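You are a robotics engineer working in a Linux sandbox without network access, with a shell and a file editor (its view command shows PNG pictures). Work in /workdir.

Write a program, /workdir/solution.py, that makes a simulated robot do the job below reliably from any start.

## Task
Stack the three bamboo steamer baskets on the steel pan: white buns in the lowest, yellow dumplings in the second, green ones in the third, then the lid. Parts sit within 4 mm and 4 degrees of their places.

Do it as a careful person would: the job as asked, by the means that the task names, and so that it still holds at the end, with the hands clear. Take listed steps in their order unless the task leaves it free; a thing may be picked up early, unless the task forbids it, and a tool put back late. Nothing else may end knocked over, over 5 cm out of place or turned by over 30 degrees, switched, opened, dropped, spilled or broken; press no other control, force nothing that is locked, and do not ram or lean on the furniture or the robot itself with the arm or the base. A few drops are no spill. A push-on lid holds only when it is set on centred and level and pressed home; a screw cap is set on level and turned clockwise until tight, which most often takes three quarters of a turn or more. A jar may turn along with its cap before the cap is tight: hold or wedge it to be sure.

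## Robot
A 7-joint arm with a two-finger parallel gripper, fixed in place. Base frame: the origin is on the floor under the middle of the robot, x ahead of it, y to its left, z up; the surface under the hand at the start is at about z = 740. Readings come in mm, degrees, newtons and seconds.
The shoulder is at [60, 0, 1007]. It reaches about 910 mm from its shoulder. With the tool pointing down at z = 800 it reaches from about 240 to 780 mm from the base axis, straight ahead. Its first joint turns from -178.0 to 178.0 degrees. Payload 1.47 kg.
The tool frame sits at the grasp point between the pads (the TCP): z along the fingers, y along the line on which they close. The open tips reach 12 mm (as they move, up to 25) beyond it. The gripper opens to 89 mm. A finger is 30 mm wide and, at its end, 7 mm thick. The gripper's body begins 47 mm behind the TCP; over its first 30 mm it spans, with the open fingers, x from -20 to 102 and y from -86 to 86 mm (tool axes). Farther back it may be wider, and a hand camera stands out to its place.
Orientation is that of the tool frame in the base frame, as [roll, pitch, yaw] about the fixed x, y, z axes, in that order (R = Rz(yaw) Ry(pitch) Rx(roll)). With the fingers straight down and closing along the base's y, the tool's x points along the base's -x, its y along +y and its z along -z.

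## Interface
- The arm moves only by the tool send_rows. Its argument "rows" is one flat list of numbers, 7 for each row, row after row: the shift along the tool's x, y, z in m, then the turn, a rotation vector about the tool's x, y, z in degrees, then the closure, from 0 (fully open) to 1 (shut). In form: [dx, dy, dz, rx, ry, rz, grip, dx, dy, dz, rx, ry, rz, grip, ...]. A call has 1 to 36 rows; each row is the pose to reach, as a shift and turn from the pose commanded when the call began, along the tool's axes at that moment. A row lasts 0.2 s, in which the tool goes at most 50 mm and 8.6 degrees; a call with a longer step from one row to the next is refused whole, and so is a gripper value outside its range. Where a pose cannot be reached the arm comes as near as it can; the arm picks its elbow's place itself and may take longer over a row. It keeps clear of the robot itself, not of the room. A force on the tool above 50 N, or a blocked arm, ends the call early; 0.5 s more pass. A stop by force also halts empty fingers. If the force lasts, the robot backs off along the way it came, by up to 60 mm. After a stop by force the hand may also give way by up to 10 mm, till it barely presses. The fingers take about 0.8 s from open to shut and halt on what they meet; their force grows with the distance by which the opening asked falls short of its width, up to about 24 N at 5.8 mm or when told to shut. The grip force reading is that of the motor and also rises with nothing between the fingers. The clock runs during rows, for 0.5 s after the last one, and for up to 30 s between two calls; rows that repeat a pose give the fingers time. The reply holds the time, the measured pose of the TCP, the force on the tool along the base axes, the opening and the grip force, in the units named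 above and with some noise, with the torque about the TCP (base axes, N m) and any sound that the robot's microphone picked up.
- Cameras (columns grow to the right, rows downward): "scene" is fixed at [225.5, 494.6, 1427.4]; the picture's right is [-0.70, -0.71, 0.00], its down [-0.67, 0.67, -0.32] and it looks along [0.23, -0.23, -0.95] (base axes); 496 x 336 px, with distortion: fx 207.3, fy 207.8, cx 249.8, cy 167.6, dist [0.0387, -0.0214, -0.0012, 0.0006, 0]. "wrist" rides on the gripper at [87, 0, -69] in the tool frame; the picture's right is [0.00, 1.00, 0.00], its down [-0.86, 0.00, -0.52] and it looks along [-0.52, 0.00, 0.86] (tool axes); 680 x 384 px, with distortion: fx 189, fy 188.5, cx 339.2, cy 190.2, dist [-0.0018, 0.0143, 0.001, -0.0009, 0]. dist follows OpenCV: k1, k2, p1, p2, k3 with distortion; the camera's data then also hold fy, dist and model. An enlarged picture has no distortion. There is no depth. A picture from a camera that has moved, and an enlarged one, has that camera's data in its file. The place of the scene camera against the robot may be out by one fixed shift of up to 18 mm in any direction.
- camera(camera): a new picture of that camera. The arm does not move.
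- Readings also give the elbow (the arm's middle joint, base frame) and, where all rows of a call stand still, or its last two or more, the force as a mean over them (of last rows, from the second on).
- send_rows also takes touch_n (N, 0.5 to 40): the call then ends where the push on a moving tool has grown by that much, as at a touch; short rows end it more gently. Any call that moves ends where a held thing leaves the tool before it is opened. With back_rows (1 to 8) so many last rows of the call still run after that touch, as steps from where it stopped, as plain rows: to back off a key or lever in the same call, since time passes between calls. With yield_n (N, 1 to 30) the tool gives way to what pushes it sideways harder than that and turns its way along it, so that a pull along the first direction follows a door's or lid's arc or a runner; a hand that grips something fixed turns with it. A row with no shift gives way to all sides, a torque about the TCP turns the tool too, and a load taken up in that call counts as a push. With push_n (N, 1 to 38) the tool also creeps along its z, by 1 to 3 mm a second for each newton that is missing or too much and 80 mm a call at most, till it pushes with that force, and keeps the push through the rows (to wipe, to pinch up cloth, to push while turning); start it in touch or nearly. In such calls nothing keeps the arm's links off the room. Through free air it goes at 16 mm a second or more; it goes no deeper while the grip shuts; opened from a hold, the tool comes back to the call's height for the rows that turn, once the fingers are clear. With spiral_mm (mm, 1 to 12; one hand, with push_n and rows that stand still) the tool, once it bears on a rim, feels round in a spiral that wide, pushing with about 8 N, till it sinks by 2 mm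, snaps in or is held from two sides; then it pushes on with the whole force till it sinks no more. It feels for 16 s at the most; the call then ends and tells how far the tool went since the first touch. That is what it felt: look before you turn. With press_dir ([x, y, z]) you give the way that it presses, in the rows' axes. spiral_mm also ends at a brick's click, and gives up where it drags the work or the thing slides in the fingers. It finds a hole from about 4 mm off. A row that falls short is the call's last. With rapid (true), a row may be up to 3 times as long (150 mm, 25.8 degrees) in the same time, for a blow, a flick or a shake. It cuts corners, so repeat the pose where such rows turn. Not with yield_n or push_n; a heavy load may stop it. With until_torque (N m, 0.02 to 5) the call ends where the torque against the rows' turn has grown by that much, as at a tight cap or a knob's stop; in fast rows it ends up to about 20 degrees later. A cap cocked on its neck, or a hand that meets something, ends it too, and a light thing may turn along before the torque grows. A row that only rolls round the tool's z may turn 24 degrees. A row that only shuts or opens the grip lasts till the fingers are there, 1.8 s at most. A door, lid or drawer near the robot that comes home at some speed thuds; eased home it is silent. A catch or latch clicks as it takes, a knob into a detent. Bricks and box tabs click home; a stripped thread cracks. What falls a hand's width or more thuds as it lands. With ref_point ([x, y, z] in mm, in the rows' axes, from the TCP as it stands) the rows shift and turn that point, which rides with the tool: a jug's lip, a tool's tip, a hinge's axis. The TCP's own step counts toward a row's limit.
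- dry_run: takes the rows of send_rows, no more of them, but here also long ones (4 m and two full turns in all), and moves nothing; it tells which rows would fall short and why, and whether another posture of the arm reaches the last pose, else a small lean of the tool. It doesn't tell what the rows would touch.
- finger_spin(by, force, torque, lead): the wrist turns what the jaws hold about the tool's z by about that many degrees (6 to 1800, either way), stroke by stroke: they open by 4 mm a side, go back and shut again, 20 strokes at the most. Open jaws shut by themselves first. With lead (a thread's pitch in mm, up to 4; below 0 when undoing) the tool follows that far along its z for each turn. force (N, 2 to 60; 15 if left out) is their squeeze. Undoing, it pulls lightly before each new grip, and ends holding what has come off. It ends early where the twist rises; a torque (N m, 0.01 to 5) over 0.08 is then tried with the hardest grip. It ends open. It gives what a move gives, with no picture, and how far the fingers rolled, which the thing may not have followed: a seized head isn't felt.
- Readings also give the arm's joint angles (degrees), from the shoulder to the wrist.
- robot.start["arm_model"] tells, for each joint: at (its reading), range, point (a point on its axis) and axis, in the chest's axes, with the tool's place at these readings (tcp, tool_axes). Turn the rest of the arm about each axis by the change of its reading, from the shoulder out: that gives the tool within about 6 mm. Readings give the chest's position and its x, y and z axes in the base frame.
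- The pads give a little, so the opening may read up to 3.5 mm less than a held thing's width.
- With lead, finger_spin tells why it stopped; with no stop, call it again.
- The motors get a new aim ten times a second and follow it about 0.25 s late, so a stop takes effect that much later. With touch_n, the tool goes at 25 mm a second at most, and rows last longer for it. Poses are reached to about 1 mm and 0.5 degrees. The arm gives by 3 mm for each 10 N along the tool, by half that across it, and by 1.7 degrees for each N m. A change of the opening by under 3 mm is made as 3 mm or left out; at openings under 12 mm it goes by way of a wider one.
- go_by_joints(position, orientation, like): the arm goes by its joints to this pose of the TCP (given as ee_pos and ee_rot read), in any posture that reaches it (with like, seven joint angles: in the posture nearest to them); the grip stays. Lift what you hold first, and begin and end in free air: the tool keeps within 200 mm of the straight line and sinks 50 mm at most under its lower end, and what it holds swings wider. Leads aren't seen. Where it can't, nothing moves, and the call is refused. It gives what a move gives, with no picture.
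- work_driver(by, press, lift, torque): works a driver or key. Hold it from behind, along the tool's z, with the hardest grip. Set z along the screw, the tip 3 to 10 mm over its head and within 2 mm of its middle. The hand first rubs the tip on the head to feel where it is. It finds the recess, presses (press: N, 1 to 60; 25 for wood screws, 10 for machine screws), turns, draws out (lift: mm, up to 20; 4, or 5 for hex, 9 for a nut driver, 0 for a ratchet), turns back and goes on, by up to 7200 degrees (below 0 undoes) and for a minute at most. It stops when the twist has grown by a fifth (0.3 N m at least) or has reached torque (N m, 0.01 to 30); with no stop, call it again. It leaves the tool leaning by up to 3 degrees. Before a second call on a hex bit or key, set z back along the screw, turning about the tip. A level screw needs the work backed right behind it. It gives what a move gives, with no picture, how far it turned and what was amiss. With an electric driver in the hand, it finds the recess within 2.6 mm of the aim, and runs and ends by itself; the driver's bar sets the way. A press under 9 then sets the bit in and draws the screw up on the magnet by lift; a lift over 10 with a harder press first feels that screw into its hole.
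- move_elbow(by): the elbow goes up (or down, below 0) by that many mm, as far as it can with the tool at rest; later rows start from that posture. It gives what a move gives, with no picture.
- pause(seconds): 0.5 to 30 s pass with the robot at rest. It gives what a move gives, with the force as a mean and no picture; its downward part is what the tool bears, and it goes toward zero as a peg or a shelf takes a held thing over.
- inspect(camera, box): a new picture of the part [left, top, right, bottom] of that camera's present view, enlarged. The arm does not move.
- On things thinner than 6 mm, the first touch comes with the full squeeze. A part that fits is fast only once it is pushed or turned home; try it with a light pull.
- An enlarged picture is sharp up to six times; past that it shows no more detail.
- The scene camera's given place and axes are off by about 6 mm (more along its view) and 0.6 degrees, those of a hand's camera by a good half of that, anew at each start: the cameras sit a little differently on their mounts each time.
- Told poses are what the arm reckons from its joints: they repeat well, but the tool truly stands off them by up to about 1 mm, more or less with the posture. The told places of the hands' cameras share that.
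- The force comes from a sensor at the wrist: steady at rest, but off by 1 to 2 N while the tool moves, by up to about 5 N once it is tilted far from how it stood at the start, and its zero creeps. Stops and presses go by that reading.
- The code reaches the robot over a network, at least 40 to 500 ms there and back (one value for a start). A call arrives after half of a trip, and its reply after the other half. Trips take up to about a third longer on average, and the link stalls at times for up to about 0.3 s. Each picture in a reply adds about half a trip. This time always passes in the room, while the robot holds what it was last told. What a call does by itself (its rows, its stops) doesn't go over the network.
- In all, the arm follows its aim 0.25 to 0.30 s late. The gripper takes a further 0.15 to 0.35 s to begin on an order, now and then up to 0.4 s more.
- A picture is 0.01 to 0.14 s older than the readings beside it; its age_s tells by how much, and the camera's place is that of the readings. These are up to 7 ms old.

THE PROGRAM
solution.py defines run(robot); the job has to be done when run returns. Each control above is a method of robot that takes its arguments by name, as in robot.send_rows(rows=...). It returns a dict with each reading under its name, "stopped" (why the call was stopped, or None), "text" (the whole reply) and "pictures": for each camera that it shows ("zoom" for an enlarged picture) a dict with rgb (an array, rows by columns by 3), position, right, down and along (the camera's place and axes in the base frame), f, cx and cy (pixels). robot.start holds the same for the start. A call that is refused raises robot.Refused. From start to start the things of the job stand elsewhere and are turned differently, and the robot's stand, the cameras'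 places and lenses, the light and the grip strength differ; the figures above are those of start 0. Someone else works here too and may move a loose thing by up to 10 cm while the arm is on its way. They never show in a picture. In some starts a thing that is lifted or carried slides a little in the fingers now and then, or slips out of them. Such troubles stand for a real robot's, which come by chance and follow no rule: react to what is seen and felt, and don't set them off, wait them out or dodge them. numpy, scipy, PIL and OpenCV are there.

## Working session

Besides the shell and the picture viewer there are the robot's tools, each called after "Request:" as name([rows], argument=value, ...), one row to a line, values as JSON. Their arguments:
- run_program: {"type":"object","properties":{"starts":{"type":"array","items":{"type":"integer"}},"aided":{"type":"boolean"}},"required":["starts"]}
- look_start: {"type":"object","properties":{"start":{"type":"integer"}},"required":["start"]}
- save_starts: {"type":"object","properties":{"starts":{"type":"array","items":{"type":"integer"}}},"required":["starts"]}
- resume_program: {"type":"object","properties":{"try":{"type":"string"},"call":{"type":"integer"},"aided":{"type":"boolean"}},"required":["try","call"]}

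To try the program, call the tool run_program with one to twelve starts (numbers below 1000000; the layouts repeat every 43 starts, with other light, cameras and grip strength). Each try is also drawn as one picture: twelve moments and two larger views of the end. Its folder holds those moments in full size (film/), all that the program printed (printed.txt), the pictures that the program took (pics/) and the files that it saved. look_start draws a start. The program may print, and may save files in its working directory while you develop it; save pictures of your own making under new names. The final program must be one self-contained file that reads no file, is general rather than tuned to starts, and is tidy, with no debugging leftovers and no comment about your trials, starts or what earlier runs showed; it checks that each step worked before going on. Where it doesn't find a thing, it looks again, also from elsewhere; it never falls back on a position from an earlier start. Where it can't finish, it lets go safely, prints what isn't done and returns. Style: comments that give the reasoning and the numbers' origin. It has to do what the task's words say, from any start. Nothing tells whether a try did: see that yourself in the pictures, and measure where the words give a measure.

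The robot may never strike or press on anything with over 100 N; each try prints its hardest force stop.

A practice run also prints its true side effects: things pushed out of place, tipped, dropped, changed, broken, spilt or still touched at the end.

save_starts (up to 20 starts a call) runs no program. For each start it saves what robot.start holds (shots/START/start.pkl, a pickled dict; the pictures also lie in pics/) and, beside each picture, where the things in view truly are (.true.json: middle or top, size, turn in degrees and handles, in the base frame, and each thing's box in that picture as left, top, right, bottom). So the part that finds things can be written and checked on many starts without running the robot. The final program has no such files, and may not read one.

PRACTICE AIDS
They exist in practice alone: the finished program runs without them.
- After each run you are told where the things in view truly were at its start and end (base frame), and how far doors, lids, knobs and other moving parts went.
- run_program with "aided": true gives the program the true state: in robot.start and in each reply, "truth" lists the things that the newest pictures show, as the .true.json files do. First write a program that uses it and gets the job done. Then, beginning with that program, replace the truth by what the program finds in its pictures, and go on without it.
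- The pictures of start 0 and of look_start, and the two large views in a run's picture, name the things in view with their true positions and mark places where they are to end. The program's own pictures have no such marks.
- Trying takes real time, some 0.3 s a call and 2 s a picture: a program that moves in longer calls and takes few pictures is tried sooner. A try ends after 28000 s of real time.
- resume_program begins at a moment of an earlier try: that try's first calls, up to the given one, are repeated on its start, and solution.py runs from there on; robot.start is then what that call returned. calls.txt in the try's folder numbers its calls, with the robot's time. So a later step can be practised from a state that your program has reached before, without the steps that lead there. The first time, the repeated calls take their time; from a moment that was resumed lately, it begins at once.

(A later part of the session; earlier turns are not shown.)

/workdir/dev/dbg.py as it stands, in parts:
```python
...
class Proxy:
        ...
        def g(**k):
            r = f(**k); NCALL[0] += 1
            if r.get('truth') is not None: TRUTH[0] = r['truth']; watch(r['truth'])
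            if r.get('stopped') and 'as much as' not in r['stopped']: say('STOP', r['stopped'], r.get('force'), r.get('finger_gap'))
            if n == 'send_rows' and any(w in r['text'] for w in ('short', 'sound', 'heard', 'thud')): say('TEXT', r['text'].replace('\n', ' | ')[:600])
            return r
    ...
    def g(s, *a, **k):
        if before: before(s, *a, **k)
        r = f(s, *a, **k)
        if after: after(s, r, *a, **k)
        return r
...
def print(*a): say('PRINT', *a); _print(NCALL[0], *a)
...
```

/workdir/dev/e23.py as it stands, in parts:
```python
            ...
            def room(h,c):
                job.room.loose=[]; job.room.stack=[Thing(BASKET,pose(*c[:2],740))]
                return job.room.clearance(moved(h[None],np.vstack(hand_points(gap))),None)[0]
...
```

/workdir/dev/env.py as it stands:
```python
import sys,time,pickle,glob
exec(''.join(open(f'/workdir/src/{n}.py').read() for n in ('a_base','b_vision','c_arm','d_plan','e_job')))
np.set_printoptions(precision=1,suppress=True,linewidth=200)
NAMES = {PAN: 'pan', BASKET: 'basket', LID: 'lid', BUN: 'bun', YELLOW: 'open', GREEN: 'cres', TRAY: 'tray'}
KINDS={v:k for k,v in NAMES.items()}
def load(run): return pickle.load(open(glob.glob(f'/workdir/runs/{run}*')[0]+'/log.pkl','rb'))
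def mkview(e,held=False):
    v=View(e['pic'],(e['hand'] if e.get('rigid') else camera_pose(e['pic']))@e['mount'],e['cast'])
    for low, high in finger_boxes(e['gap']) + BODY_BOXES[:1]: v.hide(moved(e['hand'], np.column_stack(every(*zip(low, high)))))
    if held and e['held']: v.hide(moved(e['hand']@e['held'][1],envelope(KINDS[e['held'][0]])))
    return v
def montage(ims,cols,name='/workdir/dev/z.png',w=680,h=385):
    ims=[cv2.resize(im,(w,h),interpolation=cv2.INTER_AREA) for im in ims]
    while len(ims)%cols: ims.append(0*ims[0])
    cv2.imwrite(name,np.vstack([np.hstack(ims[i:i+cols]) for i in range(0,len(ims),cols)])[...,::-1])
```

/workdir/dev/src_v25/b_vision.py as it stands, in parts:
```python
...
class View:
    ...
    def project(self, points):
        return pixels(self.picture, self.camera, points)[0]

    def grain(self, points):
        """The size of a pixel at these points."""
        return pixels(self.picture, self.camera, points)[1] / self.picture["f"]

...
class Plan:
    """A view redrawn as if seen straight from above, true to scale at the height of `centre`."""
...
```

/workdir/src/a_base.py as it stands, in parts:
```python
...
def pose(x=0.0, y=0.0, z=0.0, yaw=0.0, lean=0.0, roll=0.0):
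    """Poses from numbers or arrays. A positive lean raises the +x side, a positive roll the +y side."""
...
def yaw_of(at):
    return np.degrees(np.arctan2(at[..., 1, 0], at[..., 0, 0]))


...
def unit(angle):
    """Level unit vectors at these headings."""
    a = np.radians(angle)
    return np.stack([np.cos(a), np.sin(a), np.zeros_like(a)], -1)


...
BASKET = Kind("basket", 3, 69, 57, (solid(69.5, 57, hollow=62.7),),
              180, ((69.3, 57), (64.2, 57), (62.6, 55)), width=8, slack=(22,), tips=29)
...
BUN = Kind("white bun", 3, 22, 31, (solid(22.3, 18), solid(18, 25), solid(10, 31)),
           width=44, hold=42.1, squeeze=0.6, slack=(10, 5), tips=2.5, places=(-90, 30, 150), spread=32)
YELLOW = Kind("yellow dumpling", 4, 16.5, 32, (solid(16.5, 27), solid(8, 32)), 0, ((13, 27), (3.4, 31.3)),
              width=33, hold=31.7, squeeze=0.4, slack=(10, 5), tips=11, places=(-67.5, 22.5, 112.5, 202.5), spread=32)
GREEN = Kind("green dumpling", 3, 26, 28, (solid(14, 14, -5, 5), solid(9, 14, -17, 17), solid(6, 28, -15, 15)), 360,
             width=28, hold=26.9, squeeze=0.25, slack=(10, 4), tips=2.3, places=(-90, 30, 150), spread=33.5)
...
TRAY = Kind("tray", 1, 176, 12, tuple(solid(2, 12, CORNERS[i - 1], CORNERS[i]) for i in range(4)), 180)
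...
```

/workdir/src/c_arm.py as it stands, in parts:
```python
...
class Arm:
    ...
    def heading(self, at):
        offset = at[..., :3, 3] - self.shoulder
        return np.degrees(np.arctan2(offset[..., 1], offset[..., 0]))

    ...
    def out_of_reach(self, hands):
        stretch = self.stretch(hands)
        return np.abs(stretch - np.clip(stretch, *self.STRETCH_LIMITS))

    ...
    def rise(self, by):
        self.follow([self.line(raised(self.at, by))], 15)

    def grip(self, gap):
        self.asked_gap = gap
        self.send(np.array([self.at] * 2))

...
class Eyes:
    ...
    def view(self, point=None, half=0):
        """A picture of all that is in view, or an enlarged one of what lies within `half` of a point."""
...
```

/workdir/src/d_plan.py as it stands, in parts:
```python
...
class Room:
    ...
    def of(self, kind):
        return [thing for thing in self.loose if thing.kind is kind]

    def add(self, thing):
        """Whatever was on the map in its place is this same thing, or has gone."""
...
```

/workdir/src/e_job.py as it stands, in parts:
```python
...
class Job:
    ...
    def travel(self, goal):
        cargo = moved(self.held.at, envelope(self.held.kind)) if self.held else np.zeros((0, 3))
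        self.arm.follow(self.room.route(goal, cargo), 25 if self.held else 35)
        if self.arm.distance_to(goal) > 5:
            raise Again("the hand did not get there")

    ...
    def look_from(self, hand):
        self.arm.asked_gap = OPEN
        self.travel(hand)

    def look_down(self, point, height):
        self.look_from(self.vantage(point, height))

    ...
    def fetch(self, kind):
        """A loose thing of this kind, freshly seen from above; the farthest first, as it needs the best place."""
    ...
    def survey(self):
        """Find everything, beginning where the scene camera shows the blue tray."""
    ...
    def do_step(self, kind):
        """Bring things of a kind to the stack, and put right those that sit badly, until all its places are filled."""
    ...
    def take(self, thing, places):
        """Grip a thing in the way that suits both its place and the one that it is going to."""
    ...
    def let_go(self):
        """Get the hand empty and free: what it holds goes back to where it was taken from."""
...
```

```bash
cd /workdir && grep -E "^(10[0-9]|11[0-9]|16[0-9]|17[0-9]|18[0-9]) " runs/051_start27/trace.txt | cut -c1-170; echo; grep -E "^(23[0-9]|24[0-9]|25[0-5]) " runs/051_start30/trace.txt | cut -c1-170; echo; grep -E "^(7[0-9]|8[0-9]|9[0-9]|10[0-9]|11[0-9]) " runs/051_start37/trace.txt | cut -c1-170;  grep -l NEW runs/051_*/trace.txt
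```

```text
100   offset [0.7 0.4 0. ] raised [ 0.6  0.4 -0.1]
102   down short -0.2  [0.1, -0.4, -0.7] [415.1 495.2 826.   83.2  -5.    0.1] tw 29 st 557 xy 0.2
106 review bun top err [-0.   0.3  0.5] yaw 0.0 tilt 0.0/0 
108 fetch bun [304.6 648.3 744.    0. ] err [-1.4  0.3  0.5] yaw 0.0 tilt 0.0/0
112   down short 0.3  [0.6, -0.1, -0.5] [300.7 650.1 771.9 165.3  -5.1   0. ] tw 96 st 615 xy 0.3
161 review basket top err [ 0.4 -0.3  0.5] yaw 0.0 tilt 0.0/0 
163 review open top err [-0.4 -0.3  0.5] yaw 0.2 tilt 0.0/0
165 fetch open [171.4 710.6 744.    0. ] err [-0.6 -0.4  0. ] yaw 0.0 tilt 0.0/0
169   down short -0.1  [0.0, 0.0, -0.5] [170.6 706.4 781.6  59.9  10.1   0.2] tw -21 st 600 xy 0.3
175   pinch True asked 31.7 31.9 0.3
175 took open [170.5 706.4 781.8  59.9  10.2   0.2] tw -21 st 599 gap 31.9 F 0.3
177 PRINT yellow dumpling: it is not in the fingers; trying again
180 review open top err [-0.2 -0.4  0.5] yaw 0.2 tilt 0.0/0
182 fetch open [173.9 706.8 744.    0. ] err [-1.1 -0.2  0. ] yaw 0.0 tilt 0.0/0
186   down short -0.1  [0.1, 0.1, -0.8] [173.4 705.1 780.7  44.8   4.9   0. ] tw -36 st 622 xy 0.2

231 fetch open [218.1 526.6 744.    0. ] err [ 0.1 -0.4  0. ] yaw 0.0 tilt 0.0/0
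235   down short 0.2  [-0.1, -0.4, -0.1] [217.4 526.8 781.    0.1  -5.2  -0.2] tw -73 st 482 xy 0.4
241   pinch True asked 31.7 32.3 1.0
241 took open [217.3 526.8 781.1   0.1  -5.2  -0.2] tw -73 st 482 gap 32.3 F 1.0
244 PRINT yellow dumpling: it is not in the fingers; trying again
248 review open top err [ 0.2 -0.4  0.5] yaw -0.3 tilt 0.0/0 
253 scan [509.9 400.1 740. ] [('lid', 390, 273), ('bun', 118, 399), ('cres', 257, 406), ('cres', 191, 460), ('tray', 294, 519), ('basket', 529, 166), ('cres', 305, 446)]

71   down short 0.0  [-0.1, 0.1, -0.3] [415.7 426.7 825.3  82.9  -5.   -0.4] tw 33 st 502 xy 0.3
75 review bun top err [-0.   0.4  0.5] yaw 0.1 tilt 0.0/0 
77 fetch bun [319.5 562.6 744.    0. ] err [-0.5 -0.4  0.5] yaw 0.0 tilt 0.0/0
81   down short -0.3  [-0.2, 0.2, 0.0] [314.7 563.9 771.3 165.1  -5.   -0.1] tw 99 st 539 xy 0.3
87   pinch True asked 42.1 42.4 1.0
87 took bun [314.7 563.9 771.5 165.1  -5.   -0.1] tw 99 st 539 gap 42.4 F 1.0
90 PRINT white bun: it is not in the fingers; trying again
93 review bun top err [-0.1  0.3  0.5] yaw 0.1 tilt 0.0/0 
95   down short 0.0  [-0.4, 0.0, 0.0] [413.8 462.8 824.6 104.9   4.8   0. ] tw 52 st 498 xy 0.3
runs/051_start25/trace.txt
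runs/051_start30/trace.txt
```

```bash
cd /workdir && grep -E "^(25[0-9]|26[0-9]|27[0-9]|28[0-9]) " runs/051_start30/trace.txt | cut -c1-270; echo; grep -A12 -E "^90 " runs/051_start37/trace.txt | cut -c1-170; grep -B3 -A6 NEW runs/051_start25/trace.txt | cut -c1-170; sed -n '176p;177p' runs/051_start27/calls.txt; sed -n '242,244p' runs/051_start30/calls.txt; cat dev/show.py
```

```text
253 scan [509.9 400.1 740. ] [('lid', 390, 273), ('bun', 118, 399), ('cres', 257, 406), ('cres', 191, 460), ('tray', 294, 519), ('basket', 529, 166), ('cres', 305, 446)]
257 scan [409.9 550.1 740. ] [('lid', 390, 273), ('bun', 118, 399), ('cres', 257, 406), ('cres', 191, 460), ('tray', 294, 520), ('basket', 530, 166), ('cres', 306, 446)]
261 scan [659.9 300.1 740. ] [('lid', 390, 273), ('bun', 118, 399), ('cres', 257, 406), ('cres', 191, 460), ('tray', 294, 520), ('cres', 306, 446), ('basket', 529, 166)]
264 scan [359.9 300.1 740. ] [('bun', 118, 399), ('tray', 294, 520), ('lid', 396, 274), ('basket', 529, 166), ('cres', 256, 406), ('cres', 305, 446), ('cres', 190, 460)]
267 scan [509.9 200.1 740. ] [('bun', 118, 399), ('cres', 256, 406), ('cres', 305, 446), ('cres', 190, 460), ('tray', 294, 519), ('lid', 400, 270), ('basket', 533, 161)]
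270 scan [259.9 450.1 740. ] [('bun', 118, 399), ('tray', 294, 519), ('lid', 400, 270), ('basket', 529, 166), ('open', 217, 526), ('cres', 257, 406), ('cres', 306, 446), ('cres', 191, 460)]
272 fetch open [217.5 526.5 744.    0. ] err [-0.5  0.5  0. ] yaw 0.0 tilt 0.0/0
276   down short -0.5  [-0.2, -0.7, 0.1] [217.  525.7 780.3  45.   -5.1  -0. ] tw -28 st 493 xy 0.1
282   pinch True asked 31.7 32.3 0.2
282 took open [217.  525.7 780.4  45.   -5.1  -0. ] tw -28 st 493 gap 32.3 F 0.2
285 hold 32.3 0.3 err [-0.1 -0.4  0.2] yaw 0.0 tilt 0.3/0
286   offset [-0.  -0.1  0. ] raised [-0.2 -0.2  0.3]
288   down short -0.8  [-0.3, -0.5, -0.1] [ 556.1  427.4  882.4 -164.5   -5.     0. ] tw 155 st 571 xy 0.6

90 PRINT white bun: it is not in the fingers; trying again
93 review bun top err [-0.1  0.3  0.5] yaw 0.1 tilt 0.0/0 
     miss bun 22.7 rad -21.1 tan -5.0 dz 0.0 turn 0.0 pan 0.0 err [ 1.2  1.5 -0.5] yaw 0.0 tilt 0.0/148 
     miss bun 1.9 rad 0.9 tan 0.6 dz 0.0 turn 0.0 pan 0.0 err [0.2 0.3 0.5] yaw 0.0 tilt 0.0/0
95   down short 0.0  [-0.4, 0.0, 0.0] [413.8 462.8 824.6 104.9   4.8   0. ] tw 52 st 498 xy 0.3
136   pinch True asked 40.0 40.4 1.5
136 took bun [413.8 462.7 825.1 104.9   4.9  -0.1] tw 52 st 497 gap 40.4 F 1.5
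138 hold 40.4 0.5 err [ 0.7  3.  -0.1] yaw 0.0 tilt 0.2/148
139   offset [ 0.1 -0.1  0. ] raised [ 0.5 -0.4 -0.6]
141   down short -0.1  [-0.3, 0.0, -0.5] [394.9 472.3 825.8 142.8   5.2   0.1] tw 88 st 507 xy 0.2
145 review bun top err [-0.   0.6  0.5] yaw 0.1 tilt 0.0/0 
     miss bun 1.6 rad 1.0 tan 1.2 dz 0.0 turn 0.0 pan 0.0 err [-0.1  3.3 -0.5] yaw 0.0 tilt 0.0/148 
     miss bun 1.9 rad 1.0 tan 0.5 dz 0.0 turn 0.0 pan 0.0 err [0.3 0.6 0.5] yaw 0.0 tilt 0.0/0
     miss bun 1.2 rad -0.2 tan 0.2 dz 0.0 turn 0.0 pan 1.0 err [-1.  -0.5  0.5] yaw 0.0 tilt 0.0/0 
     miss bun 1.8 rad 1.0 tan 0.2 dz 0.0 turn 0.0 pan 1.0 err [-1.5 -0.3  0.5] yaw 0.0 tilt 0.0/0
116 fetch bun [265.7 657.9 744.    0. ] err [-1.3 -1.1  0.5] yaw 0.0 tilt 0.0/0
117 NEW open dumpling [198.0, 562.0, 760.0] yaw -1.0 tilt 0
120   down short -0.1  [0.7, -0.3, -0.2] [261.1 659.2 771.5 180.   -5.1   0. ] tw 107 st 607 xy 0.3
149 STOP stopped in row 2: the held thing left the tool; the commanded pose is now the measured one [0.4, -0.5, -0.3] 42.0
162   pinch True asked 40.0 40.0 1.0
162 took bun [261.  659.4 771.8 180.   -5.1   0. ] tw 107 st 607 gap 40.0 F 1.0
164 hold 40.0 1.3 err [-1.2  0.5  0.2] yaw 0.0 tilt 0.1/0
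165   offset [0.8 1.1 0. ] raised [ 1.1  1.2 -0.7]
176 366.8 s send_rows
177 367.1 s inspect
242 468.1 s send_rows
243 472.1 s send_rows
244 472.1 s inspect
# usage: show.py RUN COLS call...
exec(open('/workdir/dev/env.py').read())
L=load(sys.argv[1]); want=[int(a) for a in sys.argv[3:]]; ims=[]
for e in L:
    if e['call'] in want:
        im=e['pic']['rgb'].copy(); v=mkview(e,True)
        c,_=cv2.findContours((v.clear<.5).astype(np.uint8),cv2.RETR_LIST,cv2.CHAIN_APPROX_SIMPLE); cv2.drawContours(im,c,-1,(0,255,255),1)
        cv2.putText(im,f"{e['call']} {e['who'][-2:]}",(5,20),0,.6,(255,0,0),2); ims.append(im)
cols=int(sys.argv[2]); montage(ims,cols,w=min(680,1400//cols),h=min(680,1400//cols)*385//680)
```

```bash
cd /workdir && python3 - <<'EOF'
exec(open('dev/env.py').read())
ims=[]
for run,calls in (('051_start37',(93,145)),('039_start14',None)):
    L=load(run)
    for e in L:
        T=[t for t in e['truth'] or [] if 'bun' in t['name'] and t['tilt']>20]
        if T and (calls is None or e['call'] in calls) and len(ims)<6:
            print(run,e['call'],T[0]); v=mkview(e); p=v.project(np.array(T[0]['centre'],float)); r=int(45/v.grain(np.array(T[0]['centre'],float)))
            im=cv2.getRectSubPix(e['pic']['rgb'],(2*r,2*r),tuple(p.astype(float))); ims.append(im)
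montage(ims,6,w=230,h=230)
EOF
```

```text
051_start37 93 {'name': 'pork bun', 'centre': [412.0, 463.0, 813.0], 'size': [44.0, 44.0, 31.0], 'yaw': 24.0, 'tilt': 148, 'foot_top_z': [785.0, 840.0]}
051_start37 145 {'name': 'pork bun', 'centre': [392.0, 470.0, 813.0], 'size': [44.0, 44.0, 31.0], 'yaw': 61.0, 'tilt': 148, 'foot_top_z': [785.0, 840.0]}
039_start14 80 {'name': 'pork bun', 'centre': [415.0, 585.0, 765.0], 'size': [44.0, 44.0, 31.0], 'yaw': -135.0, 'tilt': 110, 'foot_top_z': [732.0, 798.0]}
039_start14 83 {'name': 'pork bun', 'centre': [415.0, 585.0, 765.0], 'size': [44.0, 44.0, 31.0], 'yaw': -135.0, 'tilt': 110, 'foot_top_z': [732.0, 798.0]}
039_start14 85 {'name': 'pork bun', 'centre': [415.0, 585.0, 765.0], 'size': [44.0, 44.0, 31.0], 'yaw': -135.0, 'tilt': 110, 'foot_top_z': [732.0, 798.0]}
039_start14 87 {'name': 'pork bun', 'centre': [415.0, 585.0, 765.0], 'size': [44.0, 44.0, 31.0], 'yaw': -135.0, 'tilt': 110, 'foot_top_z': [732.0, 798.0]}
```

View /workdir/dev/z.png

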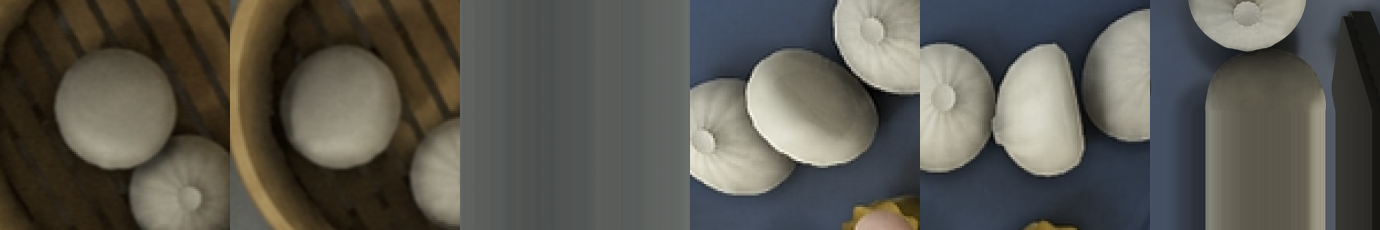

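```bash
cd /workdir && cp -r src dev/src_v26 && cat > dev/e24.py <<'EOF'
import pickle
def run(robot):
    job=Job(robot); arm=job.arm; rng=np.random.default_rng(int(abs(robot.start['ee_pos'][0])*10)); D=[]
    np.set_printoptions(precision=1, suppress=True, linewidth=200)
    job.survey(); job.do_step(BASKET); job.putting_costs=lambda k,p,w,t=None:(None,np.zeros((1,len(w))))
    pan=job.room.stack[0].at[:3,3]; tray=job.room.of(TRAY)[0].at
    side=pan+unit(-44)*190-unit(46)*10
    def record(tag):
        r=robot.camera(camera='wrist'); return r['truth']
    for i,kind in enumerate(rng.permutation([BUN,BUN,BUN,YELLOW,YELLOW,YELLOW,GREEN,GREEN,GREEN])):
      try:
        thing=job.fetch(kind); job.tried=[]; job.take(thing,kind.places)
        where=i%3; spot=(thing.at[:3,3]*1,side+unit(60*i)*45-(0,0,0),pan+(0,0,57)+unit(40*i)*25)[where]
        lean,roll=(rng.uniform(20,60),0) if kind is not GREEN else (rng.uniform(0,40),rng.uniform(-45,45))
        h=pose(yaw=arm.heading(pose(*spot))+rng.uniform(-60,60),lean=lean,roll=roll); h[:3,3]=spot+(0,0,rng.uniform(75,100))-h[:3,:3]@job.held.at[:3,3]
        job.travel(h); job.held=None; arm.grip(70); arm.rise(30)
        for k,turn in enumerate((None,-100,0,100)):
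            if turn is None: job.look_down(spot,job.HIGH); v=job.eyes.view(spot,200)
            else:
                hd=pose(yaw=arm.heading(pose(*c))+turn,lean=10); hd[:3,3]=c+(0,0,95)-unit(yaw_of(hd))*10
                if arm.out_of_reach(hd)>0: continue
                job.look_from(hd); v=job.eyes.view(c,60)
            T=robot.camera(camera='wrist')['truth']
            if turn is None:
                C=[t for t in T if kind.name.split()[-1] in t['name'] and {BUN:'bun',YELLOW:'open',GREEN:'cres'}[kind] in t['name'] and (t['tilt']>3 or not any(np.linalg.norm(np.array(t['centre'][:2])-o.at[:2,3])<4 for o in job.room.loose))]
                C=[t for t in C if not any(np.linalg.norm(np.array(t['centre'])-d['t']['centre'])<4 for d in D)]
                if not C: print(kind.name,'gone'); break
                t=min(C,key=lambda t:np.linalg.norm(np.array(t['centre'][:2])-spot[:2])); c=np.array(t['centre'])
                print(kind.name,('tray','counter','basket')[where],'lean %.0f roll %.0f'%(lean,roll),'off %.0f'%np.linalg.norm(c[:2]-spot[:2]),t['centre'][2],'tilt',t['tilt'],t['foot_top_z'])
            D.append(dict(kind=kind.name,where=where,i=i,t=t,truth=T,pic=v.picture,hand=arm.measured,gap=arm.gap,cast=job.eyes.cast,mount=job.eyes.mount,rigid=True,held=None,turn=turn))
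            if t['tilt']<3: break
      except (Again,Trouble) as e: print(kind.name,e); job.let_go()
    pickle.dump(D,open('log.pkl','wb'))
EOF
cat src/a_base.py src/b_vision.py src/c_arm.py src/d_plan.py src/e_job.py dev/e24.py > solution.py
```

```text
(no output)
```

Request:
run_program(starts=[19,23,31,32], aided=true)

```text
start 19: the program ran to its end; ended at 480 s after 247 calls; force stops 0; side effects: none; picture: runs/052_start19/film.png
truly, at the start (base frame, mm): steel steamer pan middle [454.0, 419.0, 767.0], turned -7.0 degrees; bamboo basket middle [442.0, 164.0, 768.0], turned -39.0 degrees; pork bun middle [227.0, 675.0, 759.0], turned -39.0 degrees; pork bun middle [336.0, 616.0, 759.0], turned -27.0 degrees; pork bun middle [261.0, 608.0, 759.0], turned -15.0 degrees; bamboo basket middle [582.0, 282.0, 768.0], turned -25.0 degrees; open dumpling middle [189.0, 605.0, 760.0], turned -39.0 degrees; open dumpling middle [298.0, 546.0, 760.0], turned -27.0 degrees; open dumpling middle [156.0, 549.0, 760.0], turned -15.0 degrees; open dumpling middle [225.0, 543.0, 760.0], turned -3.0 degrees; bamboo basket middle [606.0, 40.0, 768.0], turned 29.0 degrees; crescent dumpling middle [255.0, 482.0, 758.0], turned -39.0 degrees; crescent dumpling middle [139.0, 479.0, 758.0], turned -27.0 degrees; crescent dumpling middle [212.0, 435.0, 758.0], turned -15.0 degrees; woven steamer lid middle [308.0, 310.0, 766.0], turned 138.0 degrees; blue dim sum tray middle [231.0, 553.0, 746.0], turned -29.0 degrees
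truly, at the end (base frame, mm): steel steamer pan middle [454.0, 419.0, 767.0], turned -7.0 degrees; bamboo basket middle [442.0, 164.0, 768.0], turned -39.0 degrees; pork bun middle [571.0, 252.0, 757.0], turned -118.0 degrees; pork bun middle [336.0, 616.0, 759.0], turned -27.0 degrees; pork bun middle [261.0, 608.0, 759.0], turned -15.0 degrees; bamboo basket middle [453.0, 420.0, 814.0], turned -7.0 degrees; open dumpling middle [612.0, 327.0, 756.0], turned -7.0 degrees; open dumpling middle [438.0, 431.0, 813.0], turned -66.0 degrees; open dumpling middle [156.0, 549.0, 760.0], turned -15.0 degrees; open dumpling middle [412.0, 402.0, 813.0], turned -85.0 degrees; bamboo basket middle [606.0, 40.0, 768.0], turned 29.0 degrees; crescent dumpling middle [281.0, 484.0, 753.0], turned -91.0 degrees; crescent dumpling middle [139.0, 479.0, 758.0], turned -27.0 degrees; crescent dumpling middle [212.0, 435.0, 758.0], turned -15.0 degrees; woven steamer lid middle [308.0, 310.0, 766.0], turned 138.0 degrees; dim sum leaflet middle [618.0, 616.0, 873.0], turned -45.0 degrees
white bun tray lean 51 roll 0 off 12 759.0 tilt 0 [744.0, 775.0]
yellow dumpling counter lean 29 roll 0 off 10 756.0 tilt 0 [740.0, 772.0]
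yellow dumpling basket lean 54 roll 0 off 24 813.0 tilt 90 [797.0, 829.0]
green dumpling tray lean 1 roll -32 off 26 753.0 tilt 119 [732.0, 773.0]
green dumpling gone
yellow dumpling basket lean 46 roll 0 off 20 813.0 tilt 90 [797.0, 829.0]
white bun tray lean 54 roll 0 off 19 759.0 tilt 0 [744.0, 775.0]
white bun counter lean 21 roll 0 off 76 757.0 tilt 125 [726.0, 788.0]
green dumpling gone

start 23: the program ran to its end; ended at 480 s after 262 calls; force stops 0; side effects: none; picture: runs/052_start23/film.png
truly, at the start (base frame, mm): steel steamer pan middle [454.0, 348.0, 767.0], turned -7.0 degrees; bamboo basket middle [457.0, 84.0, 768.0], turned -47.0 degrees; pork bun middle [234.0, 548.0, 759.0], turned -47.0 degrees; pork bun middle [334.0, 474.0, 759.0], turned -35.0 degrees; pork bun middle [258.0, 476.0, 759.0], turned -23.0 degrees; bamboo basket middle [592.0, 217.0, 768.0], turned -20.0 degrees; open dumpling middle [186.0, 484.0, 760.0], turned -47.0 degrees; open dumpling middle [286.0, 410.0, 760.0], turned -35.0 degrees; open dumpling middle [146.0, 433.0, 760.0], turned -23.0 degrees; open dumpling middle [214.0, 417.0, 760.0], turned -11.0 degrees; bamboo basket middle [631.0, -28.0, 768.0], turned 17.0 degrees; crescent dumpling middle [235.0, 353.0, 758.0], turned -47.0 degrees; crescent dumpling middle [120.0, 366.0, 758.0], turned -35.0 degrees; crescent dumpling middle [186.0, 312.0, 758.0], turned -23.0 degrees; woven steamer lid middle [337.0, 206.0, 766.0], turned 133.0 degrees; blue dim sum tray middle [221.0, 427.0, 746.0], turned -37.0 degrees
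truly, at the end (base frame, mm): steel steamer pan middle [454.0, 348.0, 767.0], turned -7.0 degrees; bamboo basket middle [457.0, 84.0, 768.0], turned -47.0 degrees; pork bun middle [240.0, 559.0, 759.0], turned 85.0 degrees; pork bun middle [338.0, 463.0, 759.0], turned -36.0 degrees; pork bun middle [263.0, 468.0, 759.0], turned -24.0 degrees; bamboo basket middle [454.0, 347.0, 814.0], turned -7.0 degrees; open dumpling middle [566.0, 174.0, 756.0], turned -34.0 degrees; open dumpling middle [648.0, 205.0, 756.0], turned -167.0 degrees; open dumpling middle [150.0, 428.0, 760.0], turned -24.0 degrees; open dumpling middle [217.0, 410.0, 760.0], turned -12.0 degrees; bamboo basket middle [631.0, -28.0, 768.0], turned 17.0 degrees; crescent dumpling middle [607.0, 250.0, 754.0], turned -153.0 degrees; crescent dumpling middle [93.0, 372.0, 753.0], turned 87.0 degrees; crescent dumpling middle [186.0, 306.0, 758.0], turned -24.0 degrees; woven steamer lid middle [337.0, 206.0, 766.0], turned 133.0 degrees; dim sum leaflet middle [618.0, 527.0, 873.0], turned -47.0 degrees
white bun tray lean 48 roll 0 off 17 759.0 tilt 0 [744.0, 775.0]
green dumpling counter lean 1 roll 6 off 3 754.0 tilt 0 [740.0, 768.0]
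white bun basket lean 33 roll 0 off 157 759.0 tilt 0 [744.0, 775.0]
green dumpling tray lean 4 roll 41 off 29 753.0 tilt 119 [732.0, 773.0]
yellow dumpling counter lean 41 roll 0 off 6 756.0 tilt 0 [740.0, 772.0]
green dumpling gone
yellow dumpling tray lean 34 roll 0 off 3 760.0 tilt 0 [744.0, 776.0]
yellow dumpling counter lean 46 roll 0 off 59 756.0 tilt 90 [736.0, 776.0]
white bun basket lean 46 roll 0 off 189 759.0 tilt 0 [744.0, 775.0]

start 31: the program ran to its end; ended at 369 s after 195 calls; force stops 0; side effects: none; picture: runs/052_start31/film.png
truly, at the start (base frame, mm): steel steamer pan middle [419.0, 383.0, 767.0], turned -7.0 degrees; bamboo basket middle [427.0, 108.0, 768.0], turned -53.0 degrees; pork bun middle [166.0, 652.0, 759.0], turned -34.0 degrees; pork bun middle [279.0, 602.0, 759.0], turned -22.0 degrees; pork bun middle [205.0, 587.0, 759.0], turned -10.0 degrees; bamboo basket middle [549.0, 249.0, 768.0], turned -26.0 degrees; open dumpling middle [133.0, 579.0, 760.0], turned -34.0 degrees; open dumpling middle [247.0, 528.0, 760.0], turned -22.0 degrees; open dumpling middle [105.0, 520.0, 760.0], turned -10.0 degrees; open dumpling middle [175.0, 520.0, 760.0], turned 2.0 degrees; bamboo basket middle [645.0, 95.0, 768.0], turned -45.0 degrees; crescent dumpling middle [209.0, 462.0, 758.0], turned -34.0 degrees; crescent dumpling middle [95.0, 449.0, 758.0], turned -22.0 degrees; crescent dumpling middle [171.0, 411.0, 758.0], turned -10.0 degrees; woven steamer lid middle [271.0, 276.0, 766.0], turned 136.0 degrees; red gift box right front ear middle [-117.0, 614.0, 741.0], turned to -0.0 degrees (shut 90.0, open 0.0)
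truly, at the end (base frame, mm): steel steamer pan middle [419.0, 383.0, 767.0], turned -7.0 degrees; bamboo basket middle [427.0, 108.0, 768.0], turned -53.0 degrees; pork bun middle [588.0, 242.0, 767.0], turned 145.0 degrees; pork bun middle [398.0, 382.0, 812.0], turned -170.0 degrees; pork bun middle [205.0, 587.0, 759.0], turned -10.0 degrees; bamboo basket middle [549.0, 249.0, 768.0], turned -26.0 degrees; open dumpling middle [131.0, 584.0, 760.0], turned -172.0 degrees; open dumpling middle [247.0, 528.0, 760.0], turned -22.0 degrees; open dumpling middle [105.0, 520.0, 760.0], turned -10.0 degrees; open dumpling middle [175.0, 520.0, 760.0], turned 2.0 degrees; bamboo basket middle [419.0, 384.0, 814.0], turned -6.0 degrees; crescent dumpling middle [570.0, 272.0, 765.0], turned 178.0 degrees; crescent dumpling middle [415.0, 430.0, 810.0], turned -148.0 degrees; crescent dumpling middle [171.0, 411.0, 758.0], turned -10.0 degrees; woven steamer lid middle [271.0, 276.0, 766.0], turned 136.0 degrees; dim sum leaflet middle [566.0, 573.0, 873.0], turned -44.0 degrees
truly, parts that move: red gift box right front ear turns from 90 (shut) to 0 (open) degrees: -0 at the start, -0 to -0 on the way, -0 at the end
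yellow dumpling tray lean 39 roll 0 off 6 760.0 tilt 0 [744.0, 776.0]
green dumpling counter lean 2 roll 26 off 11 765.0 tilt 0 [751.0, 779.0]
green dumpling basket lean 21 roll 30 off 23 810.0 tilt 93 [790.0, 830.0]
yellow dumpling gone
white bun counter lean 37 roll 0 off 72 767.0 tilt 159 [741.0, 793.0]
white bun the hand did not get there
green dumpling the hand did not get there
yellow dumpling the hand did not get there
white bun the hand did not get there

start 32: the program ran to its end; ended at 501 s after 290 calls; force stops 0; side effects: none; picture: runs/052_start32/film.png
truly, at the start (base frame, mm): steel steamer pan middle [348.0, 454.0, 767.0], turned -7.0 degrees; bamboo basket middle [352.0, 185.0, 768.0], turned -47.0 degrees; pork bun middle [139.0, 674.0, 759.0], turned -54.0 degrees; pork bun middle [228.0, 588.0, 759.0], turned -42.0 degrees; pork bun middle [154.0, 600.0, 759.0], turned -30.0 degrees; bamboo basket middle [486.0, 323.0, 768.0], turned -20.0 degrees; open dumpling middle [84.0, 617.0, 760.0], turned -54.0 degrees; open dumpling middle [172.0, 531.0, 760.0], turned -42.0 degrees; open dumpling middle [37.0, 572.0, 760.0], turned -30.0 degrees; open dumpling middle [102.0, 547.0, 760.0], turned -18.0 degrees; bamboo basket middle [590.0, 155.0, 768.0], turned 136.0 degrees; crescent dumpling middle [114.0, 481.0, 758.0], turned -54.0 degrees; crescent dumpling middle [2.0, 509.0, 758.0], turned -42.0 degrees; crescent dumpling middle [60.0, 447.0, 758.0], turned -30.0 degrees; woven steamer lid middle [215.0, 305.0, 766.0], turned 134.0 degrees; blue dim sum tray middle [110.0, 556.0, 746.0], turned -44.0 degrees
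truly, at the end (base frame, mm): steel steamer pan middle [348.0, 454.0, 767.0], turned -7.0 degrees; bamboo basket middle [352.0, 185.0, 768.0], turned -47.0 degrees; pork bun middle [489.0, 312.0, 767.0], turned -157.0 degrees; pork bun middle [228.0, 588.0, 759.0], turned -42.0 degrees; pork bun middle [154.0, 600.0, 759.0], turned -30.0 degrees; bamboo basket middle [486.0, 324.0, 768.0], turned -20.0 degrees; open dumpling middle [330.0, 411.0, 813.0], turned 148.0 degrees; open dumpling middle [172.0, 531.0, 760.0], turned -42.0 degrees; open dumpling middle [52.0, 553.0, 760.0], turned -146.0 degrees; open dumpling middle [102.0, 547.0, 760.0], turned -18.0 degrees; bamboo basket middle [348.0, 454.0, 814.0], turned 173.0 degrees; crescent dumpling middle [354.0, 480.0, 811.0], turned -172.0 degrees; crescent dumpling middle [500.0, 371.0, 760.0], turned -15.0 degrees; crescent dumpling middle [368.0, 440.0, 811.0], turned -111.0 degrees; woven steamer lid middle [215.0, 305.0, 766.0], turned 134.0 degrees; dim sum leaflet middle [528.0, 630.0, 873.0], turned -42.0 degrees
white bun tray lean 22 roll 0 off 6 759.0 tilt 0 [744.0, 775.0]
green dumpling counter lean 15 roll 23 off 18 760.0 tilt 119 [739.0, 780.0]
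green dumpling basket lean 3 roll 1 off 2 811.0 tilt 0 [797.0, 825.0]
white bun tray lean 36 roll 0 off 14 759.0 tilt 0 [744.0, 775.0]
white bun counter lean 36 roll 0 off 50 767.0 tilt 148 [737.0, 796.0]
yellow dumpling basket lean 42 roll 0 off 34 813.0 tilt 90 [791.0, 836.0]
yellow dumpling tray lean 56 roll 0 off 26 760.0 tilt 90 [740.0, 780.0]
yellow dumpling the hand did not get there
yellow dumpling the fingers met something on the way down
green dumpling basket lean 9 roll 6 off 3 811.0 tilt 0 [797.0, 825.0]
```

```bash
cd /workdir && cat > dev/t26.py <<'EOF'
exec(open('dev/env.py').read())
ims=[]
for d in sorted(glob.glob('runs/052_*')):
    for e in pickle.load(open(d+'/log.pkl','rb')):
        if e['t']['tilt']>3 and sys.argv[1] in e['kind']:
            v=mkview(e); c=np.array(e['t']['centre'],float); p=v.project(c); r=int(45/v.grain(c))
            im=cv2.resize(cv2.getRectSubPix(e['pic']['rgb'],(2*r,2*r),tuple(p.astype(float))),(170,170),interpolation=cv2.INTER_CUBIC); cv2.putText(im,f"{e['t']['tilt']} {e['turn']} {2*r}",(3,12),0,.4,(255,255,0),1); ims.append(im)
montage(ims,8,w=170,h=170)
EOF
python3 dev/t26.py ''
```

```text
(no output)
```

View /workdir/dev/z.png

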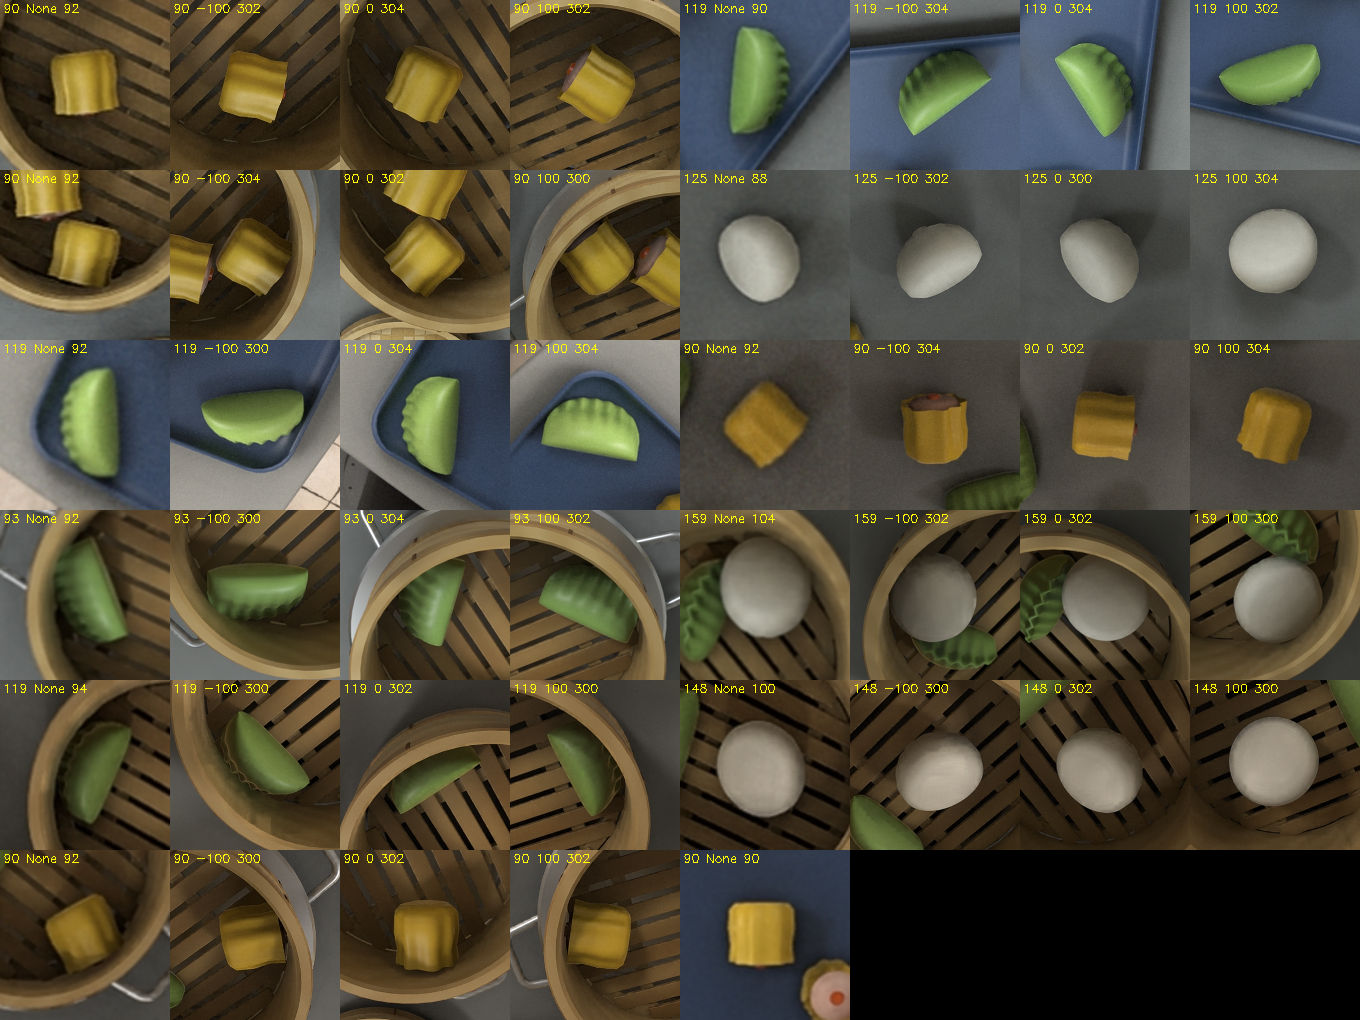

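```bash
cd /workdir && cat > dev/mkbuns.py <<'EOF'
# small store of bun sightings: crops of the views with their true poses
exec(open('dev/env.py').read())
B=[]
for d in sorted(glob.glob('runs/044_*')+glob.glob('runs/051_*')+glob.glob('runs/052_*')):
    for e in pickle.load(open(d+'/log.pkl','rb')):
        who=e['who'][-2] if 'who' in e else 'exp'
        if who not in('take','review','notice_food','check_hold','exp') or not e['truth']: continue
        if who=='check_hold' and e['held'][0]!='bun': continue
        T=[t for t in e['truth'] if 'bun' in t['name']]
        if who=='review': T=[t for t in T if 800<t['centre'][2]<820 and not any('basket' in u['name'] and u['centre'][2]>830 for u in e['truth'])]
        elif who=='notice_food': T=[t for t in T if t['centre'][2]<770]
        elif who=='exp': T=[t for t in T if t['centre']==e['t']['centre']]
        else: T=[t for t in T if np.linalg.norm(np.array(e['args'][0])-t['centre'])<9]
        if T: B.append((d[5:],who,{k:e.get(k) for k in ('pic','hand','gap','cast','mount','rigid','held','call')},T))
pickle.dump(B,open('dev/B.pkl','wb')); print(len(B))
EOF
python3 dev/mkbuns.py; cat > dev/t27.py <<'EOF'
exec(open('dev/env.py').read())
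B=pickle.load(open('dev/B.pkl','rb')); ims=[]; done=set()
for run,who,e,T in B:
    if (run,who) in done or who=='exp' or run[:3]!='051': continue
    done.add((run,who)); v=mkview(e); t=T[0]
    P=Plan(v,np.array(t['centre'])+(0,0,13),26,.45); g=P.colours[...,0]; g=np.clip((g-g[58,58])*300+170,0,255).astype(np.uint8)
    im=np.dstack([g]*3).copy(); cv2.putText(im,who[:6]+run[9:],(1,10),0,.35,(255,0,0),1); ims.append((who,im))
ims.sort(key=lambda a:a[0]); montage([i for _,i in ims],12,w=116,h=116)
EOF
python3 dev/t27.py
```

```text
254
```

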